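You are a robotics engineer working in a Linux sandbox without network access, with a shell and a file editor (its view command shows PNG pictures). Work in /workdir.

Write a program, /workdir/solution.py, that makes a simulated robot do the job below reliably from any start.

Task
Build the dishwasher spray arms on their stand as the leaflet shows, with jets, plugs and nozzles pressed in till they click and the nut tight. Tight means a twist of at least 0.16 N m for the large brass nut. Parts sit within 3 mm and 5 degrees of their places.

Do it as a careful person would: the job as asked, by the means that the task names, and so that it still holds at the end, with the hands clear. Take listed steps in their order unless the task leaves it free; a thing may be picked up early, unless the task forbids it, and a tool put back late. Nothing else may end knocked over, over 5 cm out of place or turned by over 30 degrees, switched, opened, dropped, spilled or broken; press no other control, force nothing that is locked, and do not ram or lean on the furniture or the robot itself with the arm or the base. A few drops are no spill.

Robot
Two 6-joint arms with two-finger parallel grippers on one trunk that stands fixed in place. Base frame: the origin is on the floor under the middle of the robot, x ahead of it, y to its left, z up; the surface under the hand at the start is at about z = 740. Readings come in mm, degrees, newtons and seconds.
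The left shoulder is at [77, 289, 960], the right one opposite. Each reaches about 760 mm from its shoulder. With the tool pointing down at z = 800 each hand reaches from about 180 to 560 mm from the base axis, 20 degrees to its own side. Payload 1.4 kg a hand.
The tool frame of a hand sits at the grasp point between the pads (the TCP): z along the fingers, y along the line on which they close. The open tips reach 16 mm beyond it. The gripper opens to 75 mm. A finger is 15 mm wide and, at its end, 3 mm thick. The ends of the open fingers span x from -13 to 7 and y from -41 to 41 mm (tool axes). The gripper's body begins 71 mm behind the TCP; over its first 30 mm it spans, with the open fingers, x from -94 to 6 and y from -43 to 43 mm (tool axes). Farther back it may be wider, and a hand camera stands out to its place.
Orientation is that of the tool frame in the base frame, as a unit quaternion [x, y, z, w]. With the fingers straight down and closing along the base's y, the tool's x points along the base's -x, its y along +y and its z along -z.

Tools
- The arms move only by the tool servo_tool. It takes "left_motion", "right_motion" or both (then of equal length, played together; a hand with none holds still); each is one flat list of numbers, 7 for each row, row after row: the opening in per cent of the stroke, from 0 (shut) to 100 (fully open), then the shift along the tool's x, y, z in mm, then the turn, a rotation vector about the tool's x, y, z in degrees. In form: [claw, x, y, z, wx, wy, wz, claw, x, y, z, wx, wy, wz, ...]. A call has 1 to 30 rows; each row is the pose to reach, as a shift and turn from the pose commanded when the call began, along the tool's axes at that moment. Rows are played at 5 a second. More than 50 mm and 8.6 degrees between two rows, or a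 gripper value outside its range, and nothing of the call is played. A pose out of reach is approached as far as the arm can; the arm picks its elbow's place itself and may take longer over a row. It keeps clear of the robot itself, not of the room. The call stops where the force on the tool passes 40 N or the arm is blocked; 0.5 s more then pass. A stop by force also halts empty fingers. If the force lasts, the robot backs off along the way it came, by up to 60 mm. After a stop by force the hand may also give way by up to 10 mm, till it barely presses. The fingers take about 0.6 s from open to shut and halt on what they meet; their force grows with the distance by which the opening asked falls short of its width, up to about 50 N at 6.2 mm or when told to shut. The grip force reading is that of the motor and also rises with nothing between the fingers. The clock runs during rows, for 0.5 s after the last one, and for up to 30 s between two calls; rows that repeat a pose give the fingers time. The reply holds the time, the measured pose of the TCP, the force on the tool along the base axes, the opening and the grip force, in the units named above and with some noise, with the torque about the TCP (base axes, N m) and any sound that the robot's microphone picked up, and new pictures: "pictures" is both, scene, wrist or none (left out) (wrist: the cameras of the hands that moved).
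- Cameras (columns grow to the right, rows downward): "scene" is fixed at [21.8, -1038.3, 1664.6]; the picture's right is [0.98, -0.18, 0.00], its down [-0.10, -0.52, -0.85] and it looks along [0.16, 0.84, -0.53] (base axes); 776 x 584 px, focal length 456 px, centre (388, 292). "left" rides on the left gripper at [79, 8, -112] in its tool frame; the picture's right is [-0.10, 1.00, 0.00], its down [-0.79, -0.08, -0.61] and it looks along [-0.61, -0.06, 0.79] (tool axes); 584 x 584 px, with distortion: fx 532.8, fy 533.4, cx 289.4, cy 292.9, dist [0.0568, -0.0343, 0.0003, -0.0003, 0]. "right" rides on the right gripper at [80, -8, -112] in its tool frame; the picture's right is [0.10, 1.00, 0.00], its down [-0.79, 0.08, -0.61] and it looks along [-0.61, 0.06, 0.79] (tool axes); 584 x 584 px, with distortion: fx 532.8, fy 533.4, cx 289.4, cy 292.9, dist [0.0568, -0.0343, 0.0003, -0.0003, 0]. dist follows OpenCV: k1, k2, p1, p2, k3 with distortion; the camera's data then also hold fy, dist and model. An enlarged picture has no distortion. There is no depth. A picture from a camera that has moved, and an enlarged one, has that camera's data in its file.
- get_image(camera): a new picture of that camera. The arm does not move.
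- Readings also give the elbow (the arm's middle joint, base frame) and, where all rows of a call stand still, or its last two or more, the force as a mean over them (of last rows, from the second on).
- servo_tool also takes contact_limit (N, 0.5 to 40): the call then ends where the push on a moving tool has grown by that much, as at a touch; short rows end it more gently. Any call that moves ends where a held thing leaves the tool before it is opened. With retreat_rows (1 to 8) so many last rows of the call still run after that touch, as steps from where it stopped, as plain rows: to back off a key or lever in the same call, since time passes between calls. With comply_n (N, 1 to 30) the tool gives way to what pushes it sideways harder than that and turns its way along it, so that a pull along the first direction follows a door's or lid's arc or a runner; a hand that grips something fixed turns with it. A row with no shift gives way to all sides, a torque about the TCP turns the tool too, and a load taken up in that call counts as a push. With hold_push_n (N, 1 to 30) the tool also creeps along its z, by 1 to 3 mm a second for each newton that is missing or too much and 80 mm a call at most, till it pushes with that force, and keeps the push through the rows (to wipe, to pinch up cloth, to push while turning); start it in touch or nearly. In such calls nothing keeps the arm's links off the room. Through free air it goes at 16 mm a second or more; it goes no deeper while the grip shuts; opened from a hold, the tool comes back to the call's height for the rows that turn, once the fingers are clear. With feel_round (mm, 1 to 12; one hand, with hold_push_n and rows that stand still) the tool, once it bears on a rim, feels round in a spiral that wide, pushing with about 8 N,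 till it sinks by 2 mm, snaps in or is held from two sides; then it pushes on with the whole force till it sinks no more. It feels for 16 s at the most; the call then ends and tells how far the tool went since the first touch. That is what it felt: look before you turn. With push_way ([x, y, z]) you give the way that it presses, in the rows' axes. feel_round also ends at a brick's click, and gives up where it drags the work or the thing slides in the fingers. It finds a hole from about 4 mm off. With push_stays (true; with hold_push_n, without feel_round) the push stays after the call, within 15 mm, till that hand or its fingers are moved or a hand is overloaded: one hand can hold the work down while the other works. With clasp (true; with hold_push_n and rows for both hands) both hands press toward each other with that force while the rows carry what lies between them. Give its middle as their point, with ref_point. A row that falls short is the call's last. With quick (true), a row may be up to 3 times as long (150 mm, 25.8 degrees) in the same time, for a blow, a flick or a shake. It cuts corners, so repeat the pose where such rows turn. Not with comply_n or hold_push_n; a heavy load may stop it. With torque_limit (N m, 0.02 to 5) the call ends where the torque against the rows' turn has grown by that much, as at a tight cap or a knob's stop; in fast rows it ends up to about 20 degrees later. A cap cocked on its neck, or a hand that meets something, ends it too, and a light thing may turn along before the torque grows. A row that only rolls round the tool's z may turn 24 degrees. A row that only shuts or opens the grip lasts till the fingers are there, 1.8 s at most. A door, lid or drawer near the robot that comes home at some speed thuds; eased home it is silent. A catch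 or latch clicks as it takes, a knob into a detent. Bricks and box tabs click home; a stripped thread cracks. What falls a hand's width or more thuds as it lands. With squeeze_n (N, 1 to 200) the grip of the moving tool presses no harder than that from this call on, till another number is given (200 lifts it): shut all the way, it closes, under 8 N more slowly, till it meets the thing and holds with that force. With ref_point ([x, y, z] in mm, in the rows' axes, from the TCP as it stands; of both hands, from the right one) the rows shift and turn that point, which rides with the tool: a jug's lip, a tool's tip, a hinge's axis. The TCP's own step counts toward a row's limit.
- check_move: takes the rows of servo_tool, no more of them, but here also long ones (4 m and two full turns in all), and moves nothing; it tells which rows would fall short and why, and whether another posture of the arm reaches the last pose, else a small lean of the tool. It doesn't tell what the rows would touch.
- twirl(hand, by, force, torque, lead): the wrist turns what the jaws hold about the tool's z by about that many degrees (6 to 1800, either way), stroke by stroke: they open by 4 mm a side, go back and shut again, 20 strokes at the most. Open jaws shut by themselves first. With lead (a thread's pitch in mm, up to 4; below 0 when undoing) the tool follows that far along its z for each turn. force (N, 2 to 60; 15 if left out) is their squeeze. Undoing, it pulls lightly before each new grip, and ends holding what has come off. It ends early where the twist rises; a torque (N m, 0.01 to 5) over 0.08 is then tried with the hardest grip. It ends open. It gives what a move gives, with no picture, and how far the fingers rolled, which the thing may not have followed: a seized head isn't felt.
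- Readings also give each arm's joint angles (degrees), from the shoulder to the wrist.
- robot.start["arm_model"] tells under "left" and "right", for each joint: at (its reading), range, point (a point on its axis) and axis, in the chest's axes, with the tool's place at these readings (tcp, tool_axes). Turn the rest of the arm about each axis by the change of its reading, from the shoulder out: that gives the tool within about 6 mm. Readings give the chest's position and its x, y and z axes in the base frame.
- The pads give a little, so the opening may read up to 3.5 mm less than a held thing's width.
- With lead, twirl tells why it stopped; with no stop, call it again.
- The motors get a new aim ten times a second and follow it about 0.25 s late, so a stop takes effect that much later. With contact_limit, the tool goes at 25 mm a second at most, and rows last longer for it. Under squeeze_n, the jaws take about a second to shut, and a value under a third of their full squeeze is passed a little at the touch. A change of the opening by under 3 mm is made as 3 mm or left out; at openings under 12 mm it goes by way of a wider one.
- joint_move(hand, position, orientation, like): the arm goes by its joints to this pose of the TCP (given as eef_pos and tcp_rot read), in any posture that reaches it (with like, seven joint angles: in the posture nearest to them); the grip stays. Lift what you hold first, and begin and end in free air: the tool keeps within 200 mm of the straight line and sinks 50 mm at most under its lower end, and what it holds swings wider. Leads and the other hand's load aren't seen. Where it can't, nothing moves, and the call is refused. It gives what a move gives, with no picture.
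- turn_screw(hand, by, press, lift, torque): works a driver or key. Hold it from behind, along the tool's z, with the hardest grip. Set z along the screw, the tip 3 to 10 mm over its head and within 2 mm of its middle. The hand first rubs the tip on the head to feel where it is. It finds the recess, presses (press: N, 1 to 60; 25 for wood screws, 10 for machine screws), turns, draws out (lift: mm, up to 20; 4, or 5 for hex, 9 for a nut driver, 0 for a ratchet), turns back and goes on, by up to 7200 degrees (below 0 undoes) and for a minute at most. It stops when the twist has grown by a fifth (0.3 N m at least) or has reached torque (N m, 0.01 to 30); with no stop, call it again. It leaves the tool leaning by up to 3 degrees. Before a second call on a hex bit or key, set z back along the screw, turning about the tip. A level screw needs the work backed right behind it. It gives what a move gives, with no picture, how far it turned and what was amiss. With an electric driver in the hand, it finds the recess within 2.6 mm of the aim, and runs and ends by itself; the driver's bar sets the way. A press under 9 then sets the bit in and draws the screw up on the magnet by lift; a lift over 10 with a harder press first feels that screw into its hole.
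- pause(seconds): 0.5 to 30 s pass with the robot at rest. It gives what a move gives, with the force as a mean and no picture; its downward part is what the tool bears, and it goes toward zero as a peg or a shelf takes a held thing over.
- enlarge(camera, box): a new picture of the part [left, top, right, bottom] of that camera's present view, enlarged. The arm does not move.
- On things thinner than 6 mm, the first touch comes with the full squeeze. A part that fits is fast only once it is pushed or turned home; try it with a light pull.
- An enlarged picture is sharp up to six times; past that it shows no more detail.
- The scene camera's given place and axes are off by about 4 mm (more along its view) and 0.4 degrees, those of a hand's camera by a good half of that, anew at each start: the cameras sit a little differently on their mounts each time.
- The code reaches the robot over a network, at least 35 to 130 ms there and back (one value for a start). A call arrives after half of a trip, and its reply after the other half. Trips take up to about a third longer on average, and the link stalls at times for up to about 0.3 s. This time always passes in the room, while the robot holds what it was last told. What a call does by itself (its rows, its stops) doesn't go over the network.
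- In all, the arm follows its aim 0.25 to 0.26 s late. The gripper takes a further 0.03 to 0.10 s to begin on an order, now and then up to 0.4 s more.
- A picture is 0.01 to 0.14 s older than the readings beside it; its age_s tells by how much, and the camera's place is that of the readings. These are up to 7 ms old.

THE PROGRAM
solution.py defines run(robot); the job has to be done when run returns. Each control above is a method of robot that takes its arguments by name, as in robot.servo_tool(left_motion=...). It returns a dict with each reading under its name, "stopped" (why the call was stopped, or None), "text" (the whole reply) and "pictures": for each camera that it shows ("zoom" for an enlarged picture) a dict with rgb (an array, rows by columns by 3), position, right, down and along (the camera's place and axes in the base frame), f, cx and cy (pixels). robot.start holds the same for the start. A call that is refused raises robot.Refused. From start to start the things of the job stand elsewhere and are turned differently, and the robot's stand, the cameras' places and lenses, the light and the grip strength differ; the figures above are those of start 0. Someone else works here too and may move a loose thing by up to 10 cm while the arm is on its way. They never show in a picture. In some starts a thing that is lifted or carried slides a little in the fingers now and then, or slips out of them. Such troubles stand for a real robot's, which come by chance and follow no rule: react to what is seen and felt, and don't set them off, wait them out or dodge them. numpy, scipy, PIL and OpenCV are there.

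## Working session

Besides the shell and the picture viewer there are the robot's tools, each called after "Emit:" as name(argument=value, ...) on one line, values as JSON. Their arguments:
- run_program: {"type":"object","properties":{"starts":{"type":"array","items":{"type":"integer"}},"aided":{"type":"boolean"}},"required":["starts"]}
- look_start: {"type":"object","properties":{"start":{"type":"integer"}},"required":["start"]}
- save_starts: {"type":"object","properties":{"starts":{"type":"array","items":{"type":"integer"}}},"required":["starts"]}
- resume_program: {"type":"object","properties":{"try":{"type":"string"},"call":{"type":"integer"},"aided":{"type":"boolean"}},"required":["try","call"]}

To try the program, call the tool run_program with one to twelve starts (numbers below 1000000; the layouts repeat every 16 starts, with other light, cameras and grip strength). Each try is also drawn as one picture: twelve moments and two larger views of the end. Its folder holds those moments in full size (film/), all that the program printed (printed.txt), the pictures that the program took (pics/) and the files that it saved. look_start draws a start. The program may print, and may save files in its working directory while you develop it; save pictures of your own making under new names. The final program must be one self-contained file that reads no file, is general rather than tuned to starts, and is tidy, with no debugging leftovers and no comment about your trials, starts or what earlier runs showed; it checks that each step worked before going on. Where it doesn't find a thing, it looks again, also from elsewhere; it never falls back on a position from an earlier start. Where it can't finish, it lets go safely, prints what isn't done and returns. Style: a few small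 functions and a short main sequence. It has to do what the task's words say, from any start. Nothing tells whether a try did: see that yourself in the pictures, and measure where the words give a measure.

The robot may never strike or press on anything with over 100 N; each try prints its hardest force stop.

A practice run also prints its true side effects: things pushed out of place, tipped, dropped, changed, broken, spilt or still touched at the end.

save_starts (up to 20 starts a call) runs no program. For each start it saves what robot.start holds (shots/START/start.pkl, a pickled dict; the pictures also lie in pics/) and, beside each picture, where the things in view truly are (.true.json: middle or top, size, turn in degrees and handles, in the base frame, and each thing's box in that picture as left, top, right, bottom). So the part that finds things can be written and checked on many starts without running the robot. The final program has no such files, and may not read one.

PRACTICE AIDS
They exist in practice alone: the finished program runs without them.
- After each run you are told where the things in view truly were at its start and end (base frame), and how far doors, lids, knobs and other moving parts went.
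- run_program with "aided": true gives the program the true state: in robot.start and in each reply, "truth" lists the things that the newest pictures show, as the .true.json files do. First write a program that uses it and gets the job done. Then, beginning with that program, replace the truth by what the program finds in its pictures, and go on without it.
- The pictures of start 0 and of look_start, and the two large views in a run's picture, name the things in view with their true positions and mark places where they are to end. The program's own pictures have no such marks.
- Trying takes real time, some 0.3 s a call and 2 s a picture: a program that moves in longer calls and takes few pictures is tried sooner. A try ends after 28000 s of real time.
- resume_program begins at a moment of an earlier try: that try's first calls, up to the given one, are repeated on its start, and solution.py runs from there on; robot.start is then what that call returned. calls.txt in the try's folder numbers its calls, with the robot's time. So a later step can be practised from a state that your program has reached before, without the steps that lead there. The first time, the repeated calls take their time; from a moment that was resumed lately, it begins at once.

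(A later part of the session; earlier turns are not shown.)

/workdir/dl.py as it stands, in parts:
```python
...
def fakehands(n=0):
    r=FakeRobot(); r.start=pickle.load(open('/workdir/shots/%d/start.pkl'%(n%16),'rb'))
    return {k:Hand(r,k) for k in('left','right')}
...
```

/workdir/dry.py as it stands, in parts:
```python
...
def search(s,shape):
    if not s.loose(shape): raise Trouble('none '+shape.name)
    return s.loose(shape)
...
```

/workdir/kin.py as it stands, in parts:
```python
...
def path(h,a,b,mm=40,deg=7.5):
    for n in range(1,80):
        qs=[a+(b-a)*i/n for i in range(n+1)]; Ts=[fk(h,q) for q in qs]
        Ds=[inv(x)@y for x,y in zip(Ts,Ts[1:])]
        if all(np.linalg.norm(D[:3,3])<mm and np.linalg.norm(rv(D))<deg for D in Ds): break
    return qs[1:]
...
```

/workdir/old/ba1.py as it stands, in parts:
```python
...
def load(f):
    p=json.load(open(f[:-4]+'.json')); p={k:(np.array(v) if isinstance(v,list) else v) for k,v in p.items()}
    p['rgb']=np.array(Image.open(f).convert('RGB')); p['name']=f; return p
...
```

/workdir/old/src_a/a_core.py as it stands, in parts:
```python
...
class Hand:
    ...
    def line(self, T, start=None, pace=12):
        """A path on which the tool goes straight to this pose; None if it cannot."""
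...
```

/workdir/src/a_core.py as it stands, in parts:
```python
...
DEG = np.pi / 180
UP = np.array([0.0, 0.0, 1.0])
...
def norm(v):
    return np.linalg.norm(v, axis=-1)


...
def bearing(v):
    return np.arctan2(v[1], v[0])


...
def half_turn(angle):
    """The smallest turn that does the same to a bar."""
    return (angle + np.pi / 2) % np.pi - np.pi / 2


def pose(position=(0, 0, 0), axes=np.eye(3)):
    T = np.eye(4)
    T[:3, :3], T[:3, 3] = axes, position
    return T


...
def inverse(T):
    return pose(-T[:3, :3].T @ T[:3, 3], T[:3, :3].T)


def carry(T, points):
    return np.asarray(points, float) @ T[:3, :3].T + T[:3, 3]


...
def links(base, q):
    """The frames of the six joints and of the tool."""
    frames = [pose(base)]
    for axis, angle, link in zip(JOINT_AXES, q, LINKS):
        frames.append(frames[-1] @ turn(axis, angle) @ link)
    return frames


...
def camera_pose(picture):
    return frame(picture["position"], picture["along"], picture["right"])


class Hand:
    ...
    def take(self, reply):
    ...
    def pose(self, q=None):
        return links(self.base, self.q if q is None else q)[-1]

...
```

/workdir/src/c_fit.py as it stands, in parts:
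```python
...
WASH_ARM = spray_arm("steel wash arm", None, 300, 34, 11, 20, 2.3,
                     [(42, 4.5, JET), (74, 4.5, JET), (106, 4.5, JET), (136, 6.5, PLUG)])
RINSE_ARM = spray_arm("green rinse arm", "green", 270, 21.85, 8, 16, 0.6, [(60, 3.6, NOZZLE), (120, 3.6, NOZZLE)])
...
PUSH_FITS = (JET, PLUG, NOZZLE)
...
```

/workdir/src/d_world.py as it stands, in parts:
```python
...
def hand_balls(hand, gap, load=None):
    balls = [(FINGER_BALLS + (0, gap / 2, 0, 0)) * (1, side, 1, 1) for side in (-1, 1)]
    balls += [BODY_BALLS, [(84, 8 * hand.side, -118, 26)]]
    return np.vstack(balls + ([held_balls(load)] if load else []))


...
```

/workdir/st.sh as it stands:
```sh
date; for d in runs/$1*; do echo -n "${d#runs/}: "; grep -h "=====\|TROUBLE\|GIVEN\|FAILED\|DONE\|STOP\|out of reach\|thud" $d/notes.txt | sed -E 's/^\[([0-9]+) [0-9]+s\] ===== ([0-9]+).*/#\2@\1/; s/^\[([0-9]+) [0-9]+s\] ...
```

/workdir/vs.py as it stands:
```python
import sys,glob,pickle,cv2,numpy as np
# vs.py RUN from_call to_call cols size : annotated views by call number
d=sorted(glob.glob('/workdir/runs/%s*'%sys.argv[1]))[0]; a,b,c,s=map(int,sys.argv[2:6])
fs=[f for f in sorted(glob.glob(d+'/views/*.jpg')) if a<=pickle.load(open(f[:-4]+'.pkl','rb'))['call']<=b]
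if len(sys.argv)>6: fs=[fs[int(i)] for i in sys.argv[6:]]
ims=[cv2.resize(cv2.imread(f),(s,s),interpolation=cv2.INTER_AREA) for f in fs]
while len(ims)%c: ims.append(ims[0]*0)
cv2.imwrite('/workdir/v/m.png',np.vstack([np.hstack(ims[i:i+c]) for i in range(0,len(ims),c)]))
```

View /workdir/v/m.png

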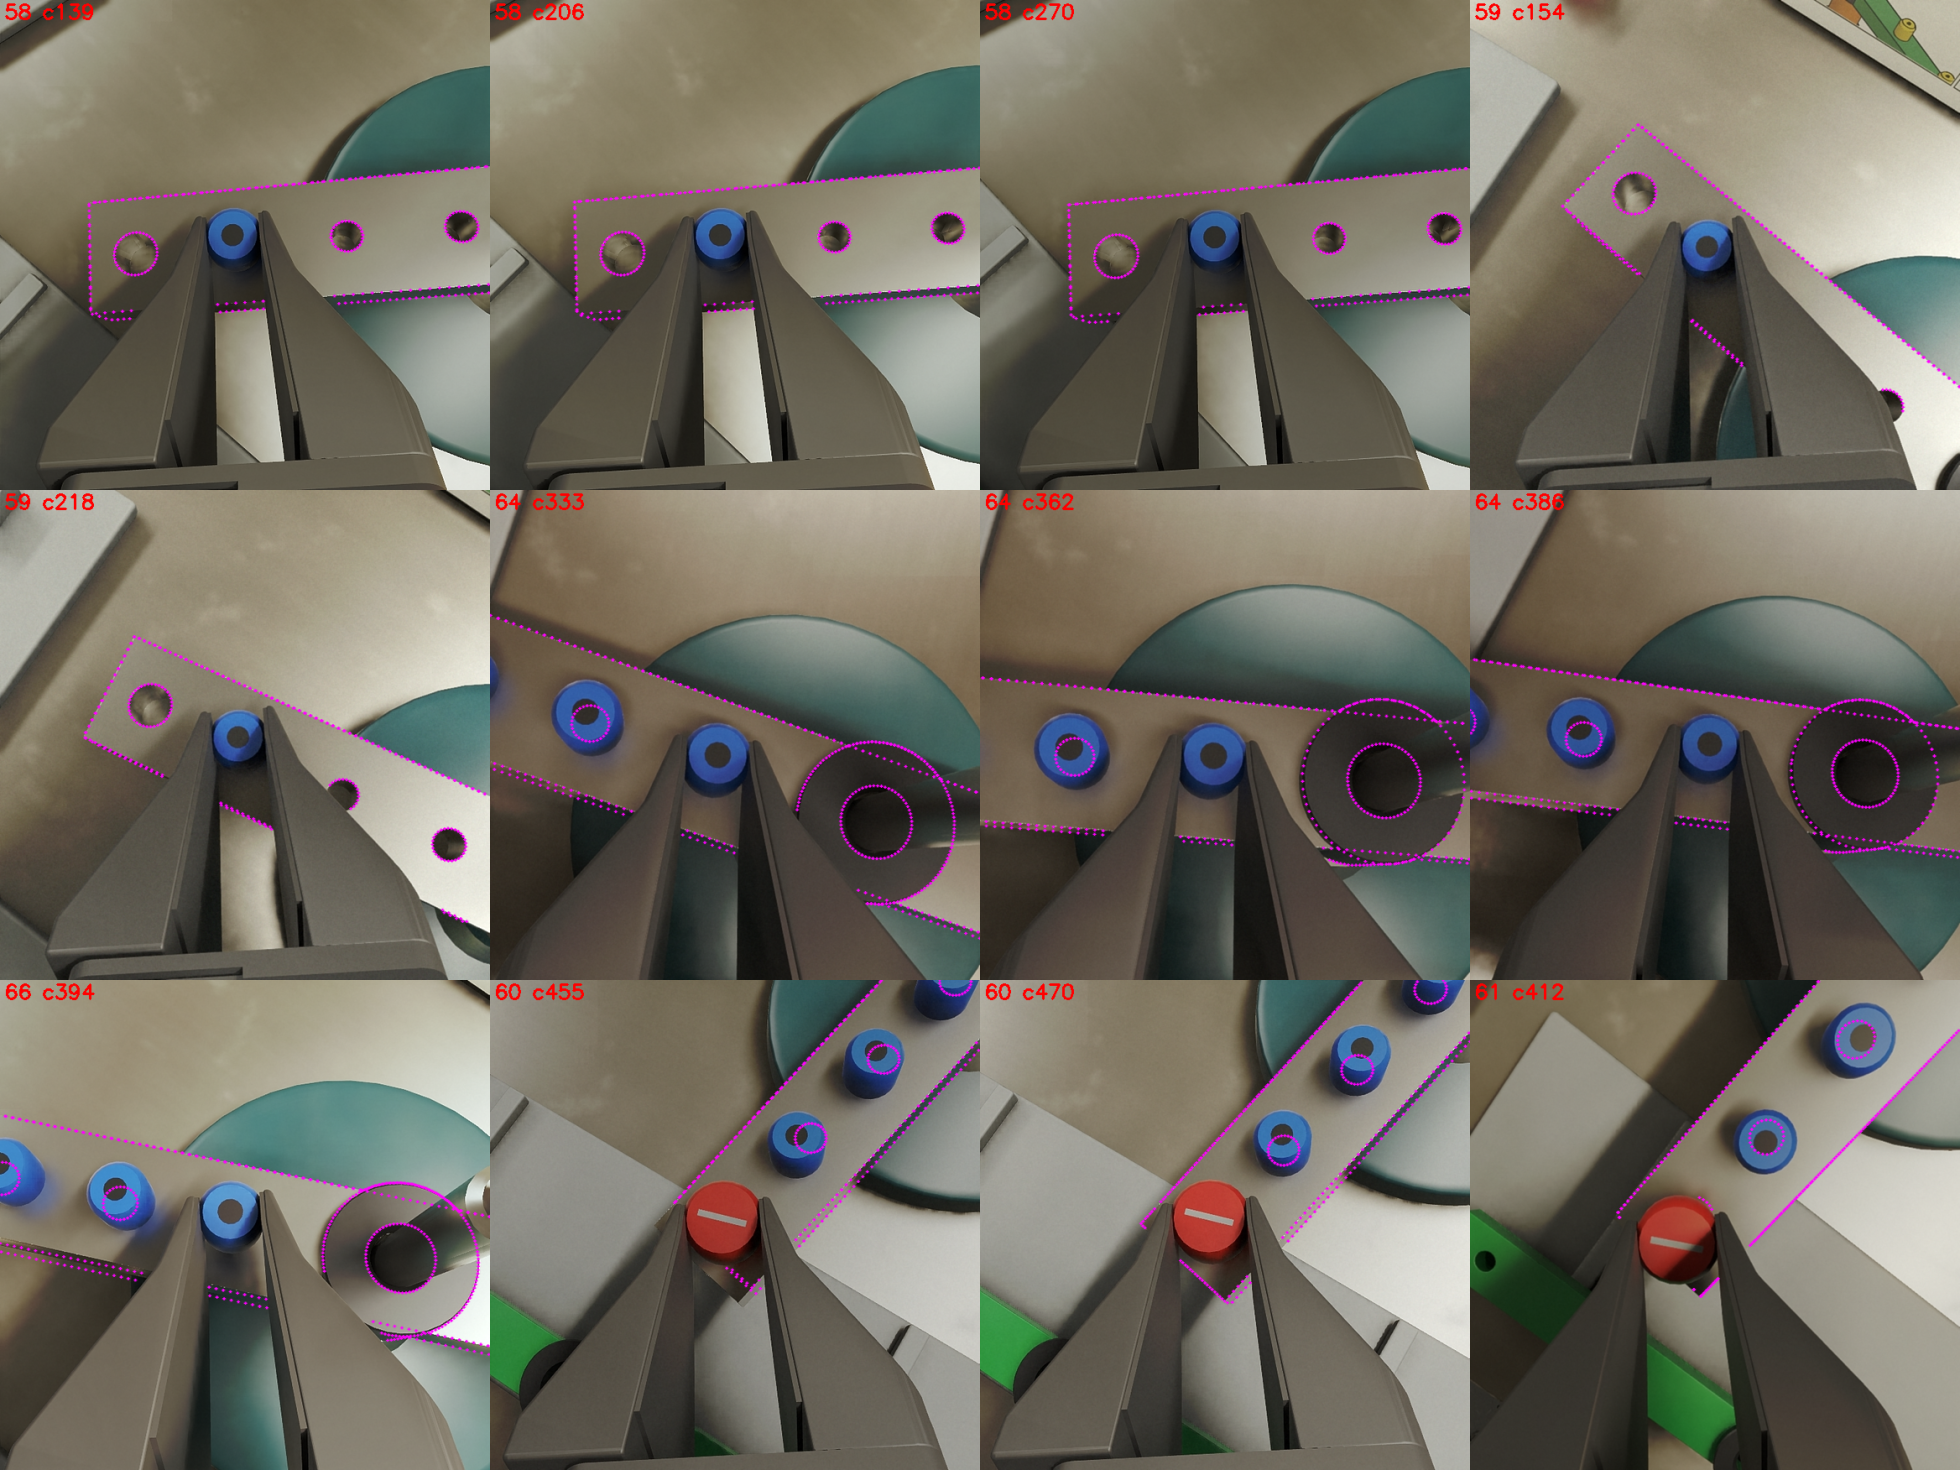

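```bash
cd /workdir; cat > q24.py <<'EOF'
exec(open('dl.py').read())
rows=[]
for d in sorted(sum([glob.glob('runs/%s*'%r) for r in sys.argv[1:]],[])):
    L=open(d+'/notes.txt').read().split('\n')
    T={pickle.load(open(f,'rb'))['call']:f for f in sorted(glob.glob(d+'/views/*.pkl'))}
    for i,l in enumerate(L):
        if 'landing' in l: call=int(l[1:].split()[0])
        if ' push 7' in l:
            j=i
            while j<len(L)-1 and (' push ' in L[j] or 'TEXT' in L[j] or 'STOP' in L[j]): j+=1
            ok='snap' in ''.join(L[i-1:j+1])
            dep=[float(re.search(r'push \d+ \[(.*?)\]',x).group(1).split()[2]) for x in L[i:j] if ' push ' in x]
            t=pickle.load(open(T[call],'rb')); (pn,P),(an,A)=t['tag']
            part={s.name:s for s in PUSH_FITS}[pn]; arm={s.name:s for s in (WASH_ARM,RINSE_ARM)}[an]
            tip=carry(P,UP*part.bottom); hole=min(arm.holes,key=lambda h:norm(carry(A,h[0])-tip))[0]
            H=inverse(t['tool'])@P
            low=carry(inverse(H),[(-4.5,0,13.1),(7,0,12.9)])
            rows.append((pn[:4],round(low[0,2],1),abs(hole[0]),'+' if ok else '-',low[0,:].round(1),low[1].round(1),round(np.arctan2(*-H[[0,2],2])/DEG),round(half_turn(bearing(t['tool'][:3,1])-bearing(A[:3,0]))/DEG),dep,d[-2:],call))
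for r in sorted(rows,key=lambda r:r[:3]):
    if r[2]!=120: print(*r)
EOF
timeout 200 python q24.py 040
```

```text
blue -4.0 42 - [-4.  -0.6 -4. ] [4.  0.7 4.2] -44 16 [-7.05, -12.33, -16.08, -17.94] 64 327
blue -3.9 42 - [-3.9 -0.6 -3.9] [4.  0.8 4.3] -44 0 [-7.1, -12.06, -15.85, -18.1] 64 356
blue -3.9 42 - [-3.9 -0.6 -3.9] [4.1 0.7 4.3] -44 1 [-7.2, -11.99, -15.53, -17.63] 64 380
blue -3.8 42 - [-3.9 -0.6 -3.8] [4.1 0.8 4.4] -44 -1 [-6.85, -12.13, -16.25, -18.23] 64 412
blue -3.7 42 + [-5.3 -1.9 -3.7] [2.3 0.7 4.5] -45 -15 [-6.96, -14.46, -16.96] 57 264
blue -3.7 42 - [-3.9 -0.6 -3.7] [4.1 0.8 4.5] -44 0 [-7.76, -12.61, -16.45, -18.15] 64 437
blue -3.6 106 - [-2.   0.1 -3.6] [ 5.9 -0.7  4.7] -45 0 [-11.77, -16.38, -19.69, -21.4] 58 133
blue -3.6 106 - [-2.   0.1 -3.6] [ 5.9 -0.7  4.7] -45 0 [-12.2, -16.8, -19.9, -21.41] 58 264
blue -3.5 106 - [-2.1  0.1 -3.5] [ 5.9 -0.7  4.8] -45 1 [-11.92, -16.89, -20.45, -22.05] 58 200
blue -3.5 106 - [-2.   0.1 -3.5] [ 5.9 -0.6  4.8] -45 0 [-11.69, -16.83, -20.74, -22.06] 58 333
blue -3.5 106 - [-2.   0.1 -3.5] [ 5.9 -0.5  4.8] -45 0 [-11.74, -16.47, -19.82, -21.14] 58 395
blue -3.4 74 + [-2.2 -0.  -3.4] [5.7 0.2 5. ] -45 31 [-9.43, -14.65, -17.98] 63 240
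blue -3.4 106 - [-0.4 -0.2 -3.4] [ 7.5 -0.6  4.9] -45 45 [-12.34, -19.47, -21.68, -23.23] 59 148
blue -3.3 106 - [-0.4 -0.2 -3.3] [ 7.6 -0.6  5. ] -45 30 [-11.89, -17.18, -21.19, -23.0] 59 212
blue -3.1 74 + [-4.7 -1.2 -3.1] [3.  0.6 5.2] -45 30 [-10.1, -18.95] 57 151
blue -3.1 106 - [-0.4 -0.2 -3.1] [ 7.6 -0.6  5.2] -45 15 [-12.02, -16.93, -20.98, -23.18] 59 275
blue -3.1 106 - [-0.4 -0.2 -3.1] [ 7.6 -0.5  5.1] -45 15 [-11.68, -16.94, -20.98, -22.52] 59 344
blue -3.0 106 - [-0.4 -0.2 -3. ] [ 7.7 -0.4  5.2] -45 0 [-12.05, -17.13, -21.12, -23.24] 59 407
blue -2.9 74 + [-2.4 -0.2 -2.9] [ 5.5 -0.   5.4] -46 0 [-8.55, -12.79, -16.34] 61 181
blue -2.9 74 + [-1.6  0.2 -2.9] [ 5.4 -0.6  6.2] -51 31 [-8.84, -13.17, -16.99] 62 167
blue -2.9 74 + [-0.3 -0.1 -2.9] [7.4 2.2 5.4] -45 -45 [-9.82, -17.39] 63 140
blue -2.9 106 - [-4.3 -0.1 -2.9] [ 3.6 -0.1  5.5] -46 32 [-10.82, -14.09, -16.31, -18.43] 57 195
blue -2.9 106 + [-2.8 -0.2 -2.9] [4.9 0.5 5.6] -47 18 [-12.91, -18.09, -22.84] 64 272
blue -2.8 42 + [-2.6 -0.9 -2.8] [5.1 1.4 5.4] -45 -1 [-6.85, -14.6] 61 367
blue -2.8 74 + [-5.4  0.7 -2.8] [ 2.7 -0.4  5.3] -44 -16 [-8.61, -15.76] 57 289
blue -2.8 74 + [ 0.4 -0.1 -2.8] [8.3 0.5 5.5] -45 -43 [-9.26, -16.14] 61 313
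blue -2.8 106 - [-4.3 -0.1 -2.8] [ 3.6 -0.1  5.6] -46 31 [-10.34, -13.76, -15.23, -17.79] 57 175
blue -2.8 106 + [-2.8 -0.4 -2.8] [5.2 0.6 5.5] -45 1 [-10.81, -15.12, -19.12] 61 136
blue -2.7 42 + [-2.1  0.1 -2.7] [ 5.8 -0.   5.7] -46 13 [-6.82, -14.57] 60 319
blue -2.7 106 + [-4.1  1.  -2.7] [ 3.6 -1.1  5.6] -45 -31 [-11.85, -17.18, -21.61] 67 286
blue -2.6 106 - [-3.   0.4 -2.6] [ 4.9 -0.6  5.8] -45 1 [-9.84, -12.67, -14.53, -17.66] 56 140
blue -2.5 74 + [-3.7 -0.5 -2.5] [4.1 0.3 5.9] -46 1 [-9.54, -13.6, -18.46] 58 568
blue -2.5 74 + [-3.9 -0.2 -2.5] [3.1 0.  6.6] -51 29 [-9.09, -13.85, -18.55] 58 771
blue -2.5 74 + [-3.3  0.3 -2.5] [4.8 0.2 5.7] -44 30 [-11.68, -15.89, -20.81] 60 134
blue -2.5 74 + [-3.3 -0.5 -2.5] [4.7 0.3 5.7] -45 14 [-9.62, -17.74] 67 180
blue -2.5 106 + [-3.   0.4 -2.5] [ 4.9 -0.6  5.8] -45 6 [-12.34, -17.88, -23.52] 56 155
blue -2.5 106 + [-2.5  0.1 -2.5] [5.6 0.4 5.6] -44 16 [-12.4, -16.78, -22.0] 60 180
blue -2.4 42 + [-3.  -0.5 -2.4] [4.8 1.3 5.9] -45 13 [-8.67, -16.3] 60 223
blue -2.4 42 + [-3.1  0.3 -2.4] [ 4.8 -0.6  6. ] -45 -13 [-6.46, -11.47, -16.7] 67 365
blue -2.4 74 + [-2.7  0.1 -2.4] [ 5.2 -0.1  6. ] -46 12 [-9.75, -14.99, -19.75] 60 366
blue -2.4 74 + [-3.9 -0.2 -2.4] [ 4. -0.  6.] -46 -14 [-10.22, -15.85, -20.62] 66 196
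blue -2.4 106 + [-2.7 -0.8 -2.4] [4.8 1.3 6. ] -46 -15 [-12.4, -18.73] 58 612
blue -2.4 106 + [-3.   0.  -2.4] [ 4.9 -0.4  5.9] -46 -45 [-12.04, -16.07, -20.0] 61 242
blue -2.3 74 + [-3.   0.9 -2.3] [ 4.5 -1.4  6.2] -46 -14 [-9.59, -17.58] 64 154
blue -2.3 74 + [-2.2 -0.  -2.3] [ 5.7 -0.2  6.1] -45 -14 [-9.98, -17.33] 64 230
blue -2.2 42 + [-4.3 -0.7 -2.2] [3.6 0.4 6.1] -45 0 [-8.12, -16.64] 57 403
blue -2.2 74 + [-3.8 -0.3 -2.2] [4.1 0.1 6.1] -45 -12 [-10.67, -15.79, -21.91] 66 284
blue -2.2 106 + [-3.4  0.1 -2.2] [4.5 0.1 6.2] -46 30 [-11.99, -17.25, -21.61] 60 278
blue -2.2 106 + [-3.6 -0.3 -2.2] [4.3 0.2 6.2] -46 -15 [-11.91, -20.06] 63 196
blue -2.2 106 + [-3.3  0.1 -2.2] [ 4.5 -0.3  6.2] -46 -11 [-11.47, -16.25, -20.96] 64 177
blue -2.0 42 + [-2.8 -0.2 -2. ] [ 4.9 -0.1  6.4] -46 1 [-6.59, -10.65, -15.11] 61 209
blue -2.0 42 + [-2.9 -0.3 -2. ] [5.  0.3 6.4] -46 0 [-7.29, -12.58, -18.89] 66 337
blue -2.0 106 + [-3.8  0.4 -2. ] [ 3.9 -0.6  6.5] -46 44 [-11.73, -19.07] 58 738
blue -2.0 106 + [-3.9 -0.8 -2. ] [4.  0.5 6.3] -45 -4 [-13.85, -17.98, -22.47] 59 489
blue -2.0 106 + [-3.2 -0.2 -2. ] [4.7 0.2 6.4] -46 15 [-11.59, -16.12, -20.97] 62 137
blue -1.9 42 + [-3.4  0.  -1.9] [ 4.6 -0.2  6.4] -45 0 [-7.61, -15.24] 63 287
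blue -1.9 42 + [-2.8  0.2 -1.9] [ 5.3 -0.1  6.3] -45 9 [-7.22, -12.44, -17.81] 64 472
blue -1.9 106 + [-2.  -0.1 -1.9] [6.  0.  6.3] -45 -30 [-9.05, -17.5] 57 240
blue -1.9 106 - [-3.9  0.4 -1.9] [ 3.9 -0.6  6.5] -46 46 [-9.77, -11.42, -12.87, -14.13] 58 718
blue -1.8 74 + [-4.2  1.2 -1.8] [ 3.7 -1.   6.2] -43 -15 [-10.04, -18.1] 56 233
blue -1.8 106 + [-1.3 -0.1 -1.8] [6.6 0.1 6.6] -46 -17 [-11.99, -20.51] 66 236
blue -1.7 74 + [-2.7 -0.2 -1.7] [5.3 0.1 6.5] -45 -28 [-10.91, -19.33] 67 325
blue -1.7 106 + [-2.5  1.1 -1.7] [ 4.7 -2.4  6.5] -45 14 [-11.74, -17.04, -22.4] 67 145
blue -1.6 42 + [-3.9 -0.3 -1.6] [ 3.9 -0.1  6.9] -46 -1 [-7.44, -12.5, -17.68] 67 234
blue -1.6 106 + [-4.  -0.2 -1.6] [3.9 0.3 6.7] -45 -15 [-8.65, -16.87] 56 196
blue -1.6 106 + [-2.4  0.1 -1.6] [ 5.3 -0.6  7. ] -47 16 [-12.81, -20.28] 63 345
blue -1.5 74 + [-2.  -0.4 -1.5] [5.7 1.2 6.9] -46 0 [-8.6, -17.47] 56 304
blue -1.4 42 + [-1.7 -0.5 -1.4] [5.9 1.4 6.9] -45 -2 [-6.34, -13.95] 58 669
blue -1.3 106 + [-2.3 -0.  -1.3] [ 5.5 -0.6  7.1] -46 -13 [-12.79, -18.31, -24.25] 66 172
blue -1.2 42 - [-4.  -0.1 -1.2] [ 4.  -0.2  7.1] -45 15 [-6.4, -9.63, -11.85, -6.25] 66 388
blue -1.1 106 + [-2.6 -0.  -1.1] [ 5.3 -0.   7.2] -45 16 [-13.08, -21.79] 57 351
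blue -1.1 106 - [-2.4 -0.1 -1.1] [5.6 1.1 7.1] -44 49 [-11.0, -12.79, -14.66, -17.27] 58 496
blue -1.1 106 - [-2.4 -0.1 -1.1] [5.6 1.1 7.1] -44 47 [-11.26, -13.33, -15.04, -18.03] 58 515
blue -1.0 42 + [-3.9 -0.  -1. ] [ 4.1 -0.3  7.3] -45 14 [-10.45, -18.33] 66 604
blue -0.8 42 + [-3.8  0.2 -0.8] [ 4.  -0.5  7.6] -46 -1 [-7.6, -15.55] 63 430
red  -3.0 136 - [-3.2  0.3 -3. ] [ 7.  -1.3  2.2] -26 -44 [-8.88, -10.43, -11.76, -14.0] 61 502
red  -2.9 136 - [-3.2  0.3 -2.9] [ 7.  -1.3  2.3] -26 -45 [-9.01, -10.68, -11.79, -13.5] 61 488
red  -2.7 136 + [-2.2 -0.5 -2.7] [5.7 0.8 5.6] -45 46 [-19.01, -23.11, -25.58, -27.07] 67 445
red  -2.6 136 - [-2.1  0.2 -2.6] [ 5.7 -0.5  5.8] -46 -43 [-19.53, -21.98, -23.81, -25.76] 60 518
red  -2.6 136 - [-2.2  0.2 -2.6] [ 5.7 -0.4  5.8] -46 -44 [-18.72, -21.69, -23.71, -25.56] 60 533
red  -2.5 136 - [-3.9  0.1 -2.5] [4.  0.  5.9] -46 -44 [-18.57, -22.03, -23.68, -25.62] 60 686
red  -2.4 136 - [-3.9  0.1 -2.4] [4.  0.1 6. ] -46 -45 [-19.28, -22.14, -24.22, -26.11] 60 700
red  -2.3 136 - [-3.1 -0.9 -2.3] [4.4 1.  6.2] -46 45 [-12.78, -14.97, -17.46, -18.9] 64 556
red  -2.2 136 - [-3.6  0.2 -2.2] [ 4.3 -0.1  6.2] -46 -45 [-18.84, -22.14, -24.35, -25.91] 60 464
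red  -2.2 136 - [-2.6  0.3 -2.2] [ 5.1 -0.4  6.3] -46 -46 [-18.25, -20.91, -23.49, -25.44] 60 631
red  -2.2 136 - [-3.1 -0.9 -2.2] [4.4 1.  6.2] -46 45 [-12.72, -15.28, -17.24, -19.43] 64 539
red  -2.1 136 - [-4.2  1.1 -2.1] [ 3.4 -0.8  6.3] -46 -44 [-19.54, -22.43, -24.66, -26.22] 60 589
red  -2.0 136 - [-2.7  0.3 -2. ] [ 5.1 -0.4  6.4] -46 -44 [-19.04, -22.43, -24.4, -25.9] 60 644
red  -1.9 136 - [-3.6  0.2 -1.9] [ 4.3 -0.1  6.4] -46 -44 [-18.91, -21.97, -24.24, -25.78] 60 449
red  -1.9 136 - [-2.9  0.8 -1.9] [ 4.8 -1.1  6.4] -46 -44 [-19.19, -22.06, -24.05, -25.83] 60 574
red  -1.5 136 + [-1.8 -0.1 -1.5] [ 6.  -0.1  6.9] -46 -45 [-18.51, -22.67] 63 512
red  -1.4 136 + [ 2.  -1.9 -1.4] [-5.4  5.7  3.2] -23 -15 [-17.83, -21.05] 58 839
red  -1.1 136 + [-0.8 -3.4 -1.1] [1.9 6.8 3.4] -22 45 [-18.03, -21.97] 58 801
red  -1.1 136 + [-1.1  3.4 -1.1] [ 1.9 -6.7  3.5] -23 44 [-18.52, -22.21] 63 461
red  -0.9 136 + [-0.9 -3.6 -0.9] [2.  6.6 3.6] -22 30 [-19.6, -23.54] 57 499
red  -0.8 136 + [ 0.9  3.  -0.8] [-2.  -7.2  3.7] -22 44 [-19.54, -22.83] 60 395
red  -0.8 136 - [-1.3  4.  -0.8] [ 1.5 -6.2  3.8] -22 -45 [-9.33, -11.29, -12.12, -14.06] 61 406
red  -0.8 136 - [-1.3  4.  -0.8] [ 1.5 -6.2  3.8] -22 -43 [-8.23, -9.84, -10.98, -12.94] 61 426
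red  -0.8 136 + [ 1.3 -3.7 -0.8] [-1.5  6.5  3.7] -22 -44 [-18.46, -22.29] 67 397
red  -0.7 136 + [-0.9 -3.5 -0.7] [1.9 6.7 3.8] -22 45 [-18.82, -21.92] 64 501
red  0.1 136 - [-0.6 -2.8  0.1] [1.9 7.4 4.7] -23 44 [-14.42, -17.39, -18.7, -21.77] 57 452
red  0.2 136 - [-0.6 -2.9  0.2] [2.  7.4 4.7] -23 44 [-13.35, -15.77, -17.93, -20.73] 57 432
yell -3.0 60 + [-3.5 -0.4 -3. ] [4.4 0.8 5.2] -45 -14 [-8.88, -15.24] 57 745
yell -2.8 60 - [-2.4  0.2 -2.8] [ 5.6 -0.9  5.4] -44 -15 [-8.41, -10.97, -12.47, -15.22] 58 904
yell -2.8 60 + [-2.4  0.2 -2.8] [ 5.6 -0.9  5.4] -44 -7 [-10.09, -17.08] 58 920
yell -2.8 60 + [-3.1 -0.2 -2.8] [4.7 0.6 5.7] -46 41 [-10.3, -18.14] 63 590
yell -2.7 60 - [-3.1 -0.2 -2.7] [4.7 0.5 5.8] -46 45 [-8.85, -11.94, -14.43, -17.32] 63 576
yell -2.3 60 + [-3.1  0.2 -2.3] [4.8 0.3 6.1] -46 -45 [-10.7, -17.57] 63 633
```

```bash
cd /workdir; ./st.sh 040 | cut -c1-900; echo; grep -v "TEXT\|identify\|anchor" runs/040_start65/notes.txt | cut -c1-200 | head -20; awk '/===== 2 /{f=1} /===== 3 /{f=0} f' runs/040_start66/notes.txt | cut -c1-170
```

```text
[0 0s] ===== 0 calibrating at the leaflet cpu 0
[30 167s] CHECKPOINT 01 call 30
[30 167s] ===== 1 finding the parts cpu 30
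[54 297s] TROUBLE no place was found to look from
[78 393s] TROUBLE no place was found to look from
[102 465s] TROUBLE no place was found to look from
[126 535s] TROUBLE no place was found to look from
[150 598s] TROUBLE no place was found to look from
[150 598s] FAILED Traceback (most recent call last):
  File "solution.py", line 2089, in run
    persist(bench, *step)
    ~~~~~~~^^^^^^^^^^^^^^
  File "solution.py", line 1971, in persist
    return step(bench, *arguments)
  File "solution.py", line 1184, in survey
    views += [self.scan(point, aside) for point in LOOKOUTS]
              ~~~~~~~~~^^^^^^^^^^^^^^
  File "solution.py", line 1133, in scan
    view = self.sight(point, 370, aside)
  File "solution.py", line 1116, in sight
[77 302s] ===== 2 drawing the stand within reach cpu 45
[80 313s] draw 3.0 [-0.95 -0.49  0.24] [14.1, -4.4, -0.2] 13.8
[81 315s] draw 4.5 [-1.38 -1.28  0.04] [15.9, -6.2, -0.7] 13.8
[82 317s] draw 6.0 [-2.59 -1.72 -0.14] [18.0, -6.8, 0.4] 13.8
[83 319s] draw 7.5 [-4.34 -2.44 -0.56] [19.4, -6.0, -0.4] 13.4
[84 322s] draw 9.0 [-5.28 -3.15 -1.07] [19.9, -4.8, -0.1] 13.4
[85 324s] draw 10.5 [-6.59 -3.7  -1.6 ] [18.9, -4.4, -0.6] 13.4
[86 326s] draw 12.0 [-8.35 -4.71 -1.79] [20.3, -4.3, -0.3] 13.4
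[87 328s] draw 13.5 [-9.73 -5.18 -2.54] [18.0, -3.5, 0.5] 13.4
[88 330s] draw 15.0 [-11.88  -5.69  -3.4 ] [18.5, -1.2, -0.2] 13.4
[93 345s] find stand 0.48
[93 345s] drawn 11.79 [-7.76 -0.78  0.  ]
[93 345s] TRUTH armstand [583, -4, 812] y-70 t0;
[93 345s] CHECKPOINT 03 call 93bash: ./st.sh: Permission denied
```

```bash
cd /workdir; awk '/===== 7 /{f=1} f' runs/040_start62/notes.txt | cut -c1-230 | head -24; python vs.py 040_start62 170 215 3 500; echo; awk '/===== 9 /{f=1} f' runs/040_start56/notes.txt | cut -c1-200 | head -30
```

```text
[174 533s] ===== 7 jet 3 cpu 58
[174 533s] holes [0.67 0.53 0.94 7.  ]
[174 533s] direct blue jet [427.17 340.63 756.55] inf None
[174 536s] detour [328.24 246.08 756.62] 1.22 0.18 left [340.43 -88.77 771.11]
[176 541s] refit blue jet [328.7  245.29 760.39] [ 0.46 -0.79  3.76] [-0.16 -0.46  0.2 ] 0.8
[180 545s] gripped left 0.99 20.5 [-1.28  1.01 -0.47]
[182 549s] load blue jet [ 2.16 -4.05  9.74] [ 0.95  0.45 -1.21] [ 0.82 -1.19 -2.86] 0.59 1 20.5
[189 561s] identify blue jet [333.5  -96.94 761.23] [-0.98  0.22  0.01] 0.84
[189 561s] anchor blue jet [ 333.75 -101.92  758.41] -2.83 [ 0.86 -2.9   0.  ] 0.41
[189 561s] direct blue jet [ 333.75 -101.92  758.41] 0.85 left
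[191 566s] refit blue jet [332.97 -96.77 761.04] [-0.78  5.15  2.63] [-0.11  0.47  0.62] 0.85
[192 567s] TEXT left hand out of reach, approached as far as the arm can: row 1 (row 1: the arm would meet the robot's body; short by 39.0 mm and 4.0 degrees)
[194 568s] TEXT left hand out of reach, approached as far as the arm can: row 1 (row 1: the arm would meet the robot's body; short by 12.0 mm and 1.0 degrees)
[202 575s] gripped left 55.2 0.0 [ 13.08 -23.59 104.16]
[204 577s] TROUBLE the fingers missed the blue jet
[206 581s] find stand 0.51
[206 582s] angle steel wash arm 128.5 [-0.91  0.32  0.17] 0.8
[206 582s] colours [1. 1.] [0. 0.]
[206 582s] holes [0.67 0.53 0.96 7.  ]
[206 582s] direct blue jet [427.17 340.63 756.55] inf None
[206 585s] detour [427.17 340.63 756.55] 1.55 0.53 left [334.43 -92.22 771.27]
[208 590s] refit blue jet [427.81 340.76 757.67] [0.64 0.12 1.12] [-1.03 -3.28 -0.14] 0.83
[219 602s] gripped left 48.05 0.0 [ 7.59 -6.11 97.12]
[221 605s] TROUBLE the fingers missed the blue jet

[310 882s] ===== 9 jet 5 cpu 92
[310 883s] holes [7 7] -15 [7 7]
[310 883s] holes [7 7]
[310 883s] TROUBLE the place of the blue jet is out of reach
[312 887s] find stand 0.48
[312 889s] angle steel wash arm 179.06 [ 0.95  0.06 -2.41] 0.75
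[312 889s] colours [1.   0.28 0.   1.  ] [0.28 1.   1.   0.  ]
[312 889s] holes [7 7] -15 [7 7]
[312 889s] holes [7 7]
[312 889s] TROUBLE the place of the blue jet is out of reach
[314 893s] find stand 0.48
[314 894s] angle steel wash arm 179.09 [ 1.17  0.05 -2.49] 0.74
[314 894s] colours [1.   0.29 0.   1.  ] [0.29 1.   1.   0.  ]
[314 894s] holes [7 7] -15 [7 7]
[314 894s] holes [7 7]
[314 894s] TROUBLE the place of the blue jet is out of reach
[316 898s] find stand 0.46
[316 900s] angle steel wash arm 179.1 [ 1.09  0.08 -2.57] 0.75
[316 900s] colours [1.   0.29 0.   1.  ] [0.29 1.   1.   0.  ]
[316 900s] holes [7 7] -15 [7 7]
[316 900s] holes [7 7]
[316 900s] TROUBLE the place of the blue jet is out of reach
[318 904s] find stand 0.5
[318 905s] angle steel wash arm 179.17 [ 1.06  0.16 -2.61] 0.76
[318 905s] colours [1.   0.29 0.   1.  ] [0.29 1.   1.   0.  ]
[318 905s] holes [7 7] -15 [7 7]
[318 905s] holes [7 7]
[318 905s] TROUBLE the place of the blue jet is out of reach
[318 905s] GIVEN UP jet 5
[319 910s] CHECKPOINT 10 call 319
```

```bash
cd /workdir; bash st.sh 040 | cut -c1-700; grep -h "out of reach, appr" runs/0[34]*/notes.txt | sed -E 's/.*(left|right) hand.*\(row [0-9]+: ([^;]*);.*/\1 \2/' | sort | uniq -c; python -c "
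import pickle
s=pickle.load(open('shots/0/start.pkl','rb')); print(s.keys()); print(s['arm_model'].keys()); print(s['text'][:1500])"
```

```text
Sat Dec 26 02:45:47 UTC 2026
040_start56: #0@0 #1@30 #2@77 #3@77 #4@98 #5@116 #6@162 #7@202 @217 !steel wash arm is not where it was @221 !steel wash arm is not where it was @225 !steel wash arm is not where it was #8@239 #9@310 @310 !place of the blue jet is out of reach @312 !place of the blue jet is out of reach @314 !place of the blue jet is out of reach @316 !place of the blue jet is out of reach @318 !place of the blue jet is out of reach @318 GIVEN UP jet 5 #10@319 @319 !place of the blue jet is out of reach @321 !place of the blue jet is out of reach @321 FAILED ss_in     raise Trouble(f"the place of the {shape.name} is <run_path>.Trouble: the place of the blue jet is out     note('TROUBLE', trouble); count_trou
040_start57: #0@0 #1@30 #2@78 #3@78 #4@96 #5@116 #6@157 @204 TROUBLE a blue jet does not click in #7@246 #8@271 #9@295 #10@357 #11@409 @461 TROUBLE a red plug does not click in @463 TROUBLE no place was found for the red plug @465 TROUBLE no place was found for the red plug @467 TROUBLE no place was found for the red plug @469 TROUBLE no place was found for the red plug @469 GIVEN UP plug 1 #12@476 #13@505 @508 !orange spacer is not where it was #14@536 #15@557 @605 TROUBLE a yellow nozzle does not click in @660 TROUBLE a yellow nozzle does not click in #16@709 #17@751 @864 !yellow nozzle cannot be brought over its hole @864 FAILED , line 1845, in press_in     note('TROUBLE', trouble); count
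040_start58: #0@0 #1@30 #2@74 #3@74 #4@92 #5@115 @187 !blue jet cannot be brought over its hole @254 !blue jet cannot be brought over its hole @318 !blue jet cannot be brought over its hole @387 !blue jet cannot be brought over its hole @449 !blue jet cannot be brought over its hole @449 GIVEN UP jet 1 #6@456 @524 TROUBLE a blue jet does not click in #7@575 #8@618 #9@675 #10@744 #11@778 #12@807 #13@845 #14@873 #15@890 #16@926 @1003 TROUBLE a yellow nozzle does not click in @1086 !yellow nozzle cannot be brought over its hole @1091 !green rinse arm is not where it was @1095 !green rinse arm is not where it was @1095 FAILED      ~~~^^^^^^^^^^^^^^^^^^^^^^^^^^     note('TROUBLE', trouble); count
040_start59: #0@0 #1@30 #2@75 #3@75 #4@100 #5@123 @202 !blue jet cannot be brought over its hole @266 !blue jet cannot be brought over its hole @329 !blue jet cannot be brought over its hole @398 !blue jet cannot be brought over its hole @461 !blue jet cannot be brought over its hole @461 GIVEN UP jet 1 #6@467 #7@496 @530 STOP l held thing left the tool; the commanded  @530 TEXT heard: thud @530 !left arm was stopped in row 1 (left hand): the @552 REACH l @554 REACH l @559 REACH l @565 REACH l @565 !left arm cannot reach that far @566 REACH l @567 REACH r @570 REACH l @572 !blue jet is not where it was @573 REACH l @574 REACH r @577 REACH l @586 REACH l @590 REACH l @591 REACH l @592 REACH l
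040_start60: #0@0 #1@30 #2@74 #3@74 #4@95 #5@112 #6@141 #7@187 #8@229 #9@285 #10@325 #11@373 #12@401 @473 TROUBLE a red plug does not click in @542 TROUBLE a red plug does not click in @598 TROUBLE a red plug does not click in @653 TROUBLE a red plug does not click in @709 TROUBLE a red plug does not click in @709 GIVEN UP plug 2 #13@716 @751 !fingers missed the orange spacer #14@780 #15@799 @855 TROUBLE a yellow nozzle does not click in @912 TROUBLE a yellow nozzle does not click in @969 TROUBLE a yellow nozzle does not click in @1023 TROUBLE a yellow nozzle does not click in @1023 FAILED Traceback (most recent call last):     note('TROUBLE', trouble); count_trouble()  #D     if _state['tro
040_start61: #0@0 #1@30 #2@75 #3@75 #4@94 #5@115 #6@143 #7@188 #8@216 #9@249 #10@319 #11@373 @435 TROUBLE a red plug does not click in @437 TROUBLE no place was found for the red plug @439 TROUBLE no place was found for the red plug @441 TROUBLE no place was found for the red plug @443 TROUBLE no place was found for the red plug @443 GIVEN UP plug 1 #12@450 @511 TROUBLE a red plug does not click in @513 TROUBLE no place was found for the red plug @515 TROUBLE no place was found for the red plug @517 TROUBLE no place was found for the red plug @519 TROUBLE no place was found for the red plug @519 FAILED 1841, in press_in     note('TROUBLE', trouble); count_trouble()  #D     if _state['trouble
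040_start62: #0@0 #1@30 #2@81 #3@81 #4@102 #5@122 #6@144 #7@174 @192 REACH l @194 REACH l @204 !fingers missed the blue jet @221 !fingers missed the blue jet @238 !fingers missed the blue jet @255 !fingers missed the blue jet @276 !fingers missed the blue jet @276 GIVEN UP jet 3 #8@277 @292 !fingers missed the blue jet @313 !fingers missed the blue jet @330 !fingers missed the blue jet @351 !fingers missed the blue jet @368 !fingers missed the blue jet @368 FAILED   ~~~~~^^^^^^^^^^^^^^^^^^^^^^^^^^^^^^^^^     note('TROUBLE', trouble); count_trouble()  #D     if _state['troubles'] > TROUBLES: raise Keyboard 
040_start63: #0@0 #1@30 #2@74 #3@74 #4@98 #5@116 #6@146 @159 !blue jet is not where it was #7@202 #8@247 #9@293 #10@351 #11@436 #12@467 #13@518 #14@540 #15@560 #16@596 #17@639 @650 !yellow nozzle is not held properly @701 TROUBLE a yellow nozzle does not click in @753 TROUBLE a yellow nozzle does not click in @807 TROUBLE a yellow nozzle does not click in @868 TROUBLE a yellow nozzle does not click in @868 GIVEN UP nozzle 3 #18@875 @939 TROUBLE a yellow nozzle does not click in @1013 TROUBLE a yellow nozzle does not click in @1063 FAILED ure([*(middle - half), *(middle + half) 
040_start64: #0@0 #1@30 #2@74 #3@74 #4@94 #5@117 @125 !blue jet is not where it was #6@160 #7@184 #8@236 #9@279 @347 !steel wash arm is not where it was @366 !steel wash arm is not where it was @395 !steel wash arm is not where it was @422 !steel wash arm is not where it was @447 !steel wash arm is not where it was @447 GIVEN UP jet 5 #10@453 #11@479 #12@507 @565 TROUBLE a red plug does not click in @583 TEXT heard: thud @584 TEXT heard: thud @585 TROUBLE no place was found for the red plug @587 TROUBLE no place was found for the red plug @589 TROUBLE no place was found for the red plug @589 FAILED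 1841, in press_in     note('TROUBLE', trouble); count_trouble()  #D     if _state['troubles'] 
040_start65: #0@0 #1@30 @54 TROUBLE no place was found to look from @78 TROUBLE no place was found to look from @102 TROUBLE no place was found to look from @126 TROUBLE no place was found to look from @150 TROUBLE no place was found to look from @150 FAILED Traceback (most recent call last): 
040_start66: #0@0 #1@30 #2@77 #3@93 #4@115 @128 !spindle is not where it was #5@142 #6@179 #7@203 #8@242 #9@291 #10@344 @393 STOP l arm was blocked; the commanded pose is n @442 !blue jet cannot be brought over its hole @491 !blue jet cannot be brought over its hole @540 !blue jet cannot be brought over its hole @589 !blue jet cannot be brought over its hole #11@610 @625 TROUBLE no place was found for the red plug @627 TROUBLE no place was found for the red plug @629 TROUBLE no place was found for the red plug @631 TROUBLE no place was found for the red plug @633 TROUBLE no place was found for the red plug @633 FAILED 1841, in press_in     note('TROUBLE', trouble); count_trouble()  #D     if
040_start67: #0@0 #1@30 #2@71 #3@71 #4@94 #5@111 #6@152 #7@186 #8@241 #9@293 #10@331 #11@372 #12@403 #13@454 #14@491 #15@513 @563 TROUBLE a yellow nozzle does not click in @610 TROUBLE a yellow nozzle does not click in @668 TROUBLE a yellow nozzle does not click in @686 !green rinse arm is not where it was @690 !green rinse arm is not where it was @690 GIVEN UP nozzle 1 #16@697 @711 !green rinse arm is not where it was @715 !green rinse arm is not where it was @719 !green rinse arm is not where it was @723 !green rinse arm is not where it was @727 !green rinse arm is not where it was @727 FAILED      ~~~^^^^^^^^^^^^^^^^^^^^^^^^^^     note('TROUBLE', trouble); count_trouble()  #D     if _stat
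      2 left joint 3 at its end (1 is at the shoulder)
     17 left joint 4 at its end (1 is at the shoulder)
     19 left joint 6 at its end (1 is at the shoulder)
     14 left the arm can't take that pose from this posture
     13 left the arm would meet the robot's body
      4 right the arm would meet the other arm
dict_keys(['stopped', 'text', 'time_s', 'left_eef_pos', 'left_tcp_rot', 'left_wrist_force', 'left_moment', 'left_opening', 'left_gripper_force', 'left_joint angles', 'left_elbow', 'right_eef_pos', 'right_tcp_rot', 'right_wrist_force', 'right_moment', 'right_opening', 'right_gripper_force', 'right_joint angles', 'right_elbow', 'chest position', 'chest axes', 'pictures', 'arm_model'])
dict_keys(['left', 'right'])
time_s: 0.0
left_eef_pos: [320.2, 99.2, 965.5]
left_tcp_rot: [0.004, 1.0, -0.005, 0.004]
left_wrist_force: [-0.3, 0.6, -1.0]
left_moment: [-0.04, -0.01, 0.0]
left_opening: 75.0
left_gripper_force: 0.0
left_joint angles: [33.4, 19.8, 0.0, 84.4, 75.1, 89.8, 33.0]
left_elbow: [150.8, 240.1, 1208.0]
right_eef_pos: [297.9, -148.3, 965.7]
right_tcp_rot: [-0.007, 1.0, 0.012, 0.0]
right_wrist_force: [0.2, -0.7, 0.0]
right_moment: [0.03, -0.01, -0.01]
right_opening: 75.0
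right_gripper_force: 0.0
right_joint angles: [27.7, 10.0, 0.0, 97.0, 72.4, 88.8, 27.0]
right_elbow: [117.8, -269.2, 1219.9]
chest position: [-0.2, 0.0, 960.0]
chest axes: [[1.0, 0.0, 0.0], [0.0, 1.0, 0.0], [0.0, 0.0, 1.0]]
```

View /workdir/start0/pics/000_scene.png

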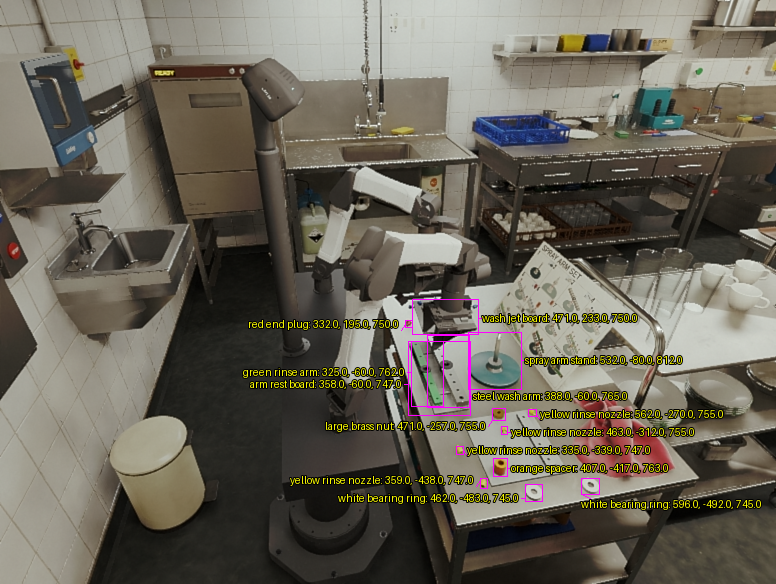

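```bash
cd /workdir; cat > q25.py <<'EOF'
exec(open('dl.py').read())
import json
from PIL import Image
im=cv2.imread('shots/0/pics/000_scene.png') if os.path.exists('shots/0/pics/000_scene.png') else None
s=pickle.load(open('shots/0/start.pkl','rb')); p=s['pictures']['scene']; im=p['rgb'][...,::-1].copy()
C=camera_pose(p)
def px(P):
    l=carry(inverse(C),P); return l[...,:2]/l[...,2:]*p['f']+(p['cx'],p['cy'])
im=cv2.resize(im,None,None,3,3,cv2.INTER_CUBIC)
for z,col in ((900,(0,0,255)),(800,(0,255,0))):
  for x in (100,150,200):
    a,b=px(np.array([[x,-380,z],[x,380,z]]))*3
    cv2.line(im,tuple(a.astype(int)),tuple(b.astype(int)),col,1)
cv2.imwrite('v/m.png',im[600:1700,700:1700])
H=fakehands(0)
for d in sorted(glob.glob('runs/0[34]*')):
    try: N=open(d+'/notes.txt').read().split('\n')
    except: continue
    hits=[(int(l[1:].split()[0]),l) for l in N if "robot's body" in l]
    if hits:
        L=pickle.load(open(d+'/log.pkl','rb'))
        for c,l in hits:
            h=H['left']; h.take(L[c-1][2]); B=hand_balls(h,h.opening); W=carry(h.pose(),B[:,:3]); i=np.argmin(W[:,0]-B[:,3]); F=links(h.base,h.q)
            print(d[5:],c,'tcp',h.pose()[:3,3].round(),'ball',W[i].round(),B[i,3],'wrist',F[3][:3,3].round(),F[4][:3,3].round(),'cam',W[-1].round(),l[-32:],(h.q/DEG).round())
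EOF
timeout 100 python q25.py
```

```text
037_start50 170 tcp [284. 414. 742.] ball [186. 405. 845.] 32.0 wrist [179. 369. 960.] [206. 385. 893.] cam [308. 310. 840.] short by 5.0 mm and 1.0 degrees) [  30.   19.   77.  -31.   10. -104.]
037_start52 370 tcp [321. 160. 808.] ball [181. 191. 830.] 26.0 wrist [ 194.  208. 1009.] [235. 179. 955.] cam [181. 191. 830.] short by 9.0 mm and 2.0 degrees) [-35.   2.  70. -25.  17. -20.]
037_start52 737 tcp [325. 172. 790.] ball [184. 193. 817.] 26.0 wrist [202. 207. 997.] [242. 181. 941.] cam [184. 193. 817.] hort by 10.0 mm and 0.0 degrees) [-33.   8.  69. -27.  19. -22.]
040_start59 552 tcp [297. -37. 801.] ball [167. -23. 864.] 26.0 wrist [ 245.  -22. 1039.] [255. -40. 968.] cam [167. -23. 864.] short by 2.0 mm and 3.0 degrees) [-60.  33.  15.  26.  25. -52.]
040_start59 554 tcp [298. -42. 791.] ball [175. -27. 867.] 26.0 wrist [ 264.  -28. 1034.] [273. -43. 962.] cam [175. -27. 867.] short by 6.0 mm and 5.0 degrees) [-58.  36.  11.  29.  19. -52.]
040_start59 559 tcp [294. -40. 771.] ball [178. -27. 856.] 26.0 wrist [ 277.  -35. 1015.] [283. -45. 942.] cam [178. -27. 856.] short by 7.0 mm and 3.0 degrees) [-57.  41.   8.  31.  16. -51.]
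040_start59 586 tcp [299. -45. 772.] ball [ 188. -104.  889.] 45.0 wrist [ 192. -119.  962.] [ 188. -104.  889.] cam [321. -80. 911.] hort by 37.0 mm and 6.0 degrees) [-72.  55.  -5.  52.  31.  92.]
040_start59 590 tcp [299. -46. 772.] ball [ 187. -105.  889.] 45.0 wrist [ 192. -119.  962.] [ 187. -105.  890.] cam [321. -81. 911.] hort by 36.0 mm and 7.0 degrees) [-73.  55.  -5.  52.  31.  92.]
040_start59 591 tcp [299. -46. 772.] ball [ 187. -105.  889.] 45.0 wrist [ 192. -119.  962.] [ 187. -105.  889.] cam [320. -81. 911.] hort by 38.0 mm and 0.0 degrees) [-73.  55.  -5.  52.  31.  92.]
040_start59 592 tcp [299. -46. 772.] ball [ 187. -105.  889.] 45.0 wrist [ 192. -119.  962.] [ 187. -105.  889.] cam [320. -81. 911.] hort by 36.0 mm and 0.0 degrees) [-73.  55.  -5.  52.  31.  92.]
040_start59 593 tcp [299. -48. 768.] ball [ 188. -105.  885.] 45.0 wrist [ 192. -119.  958.] [ 187. -106.  885.] cam [321. -83. 907.] hort by 41.0 mm and 2.0 degrees) [-73.  56.  -5.  51.  31.  93.]
040_start62 192 tcp [ 317. -103.  809.] ball [177. -73. 833.] 26.0 wrist [ 219.  -48. 1022.] [234. -82. 958.] cam [177. -73. 833.] hort by 39.0 mm and 4.0 degrees) [-65.  37.  13.  10.  35. -49.]
040_start62 194 tcp [ 320. -102.  815.] ball [180. -74. 837.] 26.0 wrist [ 218.  -47. 1026.] [234. -81. 963.] cam [180. -74. 837.] hort by 12.0 mm and 1.0 degrees) [-65.  36.  13.  10.  36. -49.]
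```

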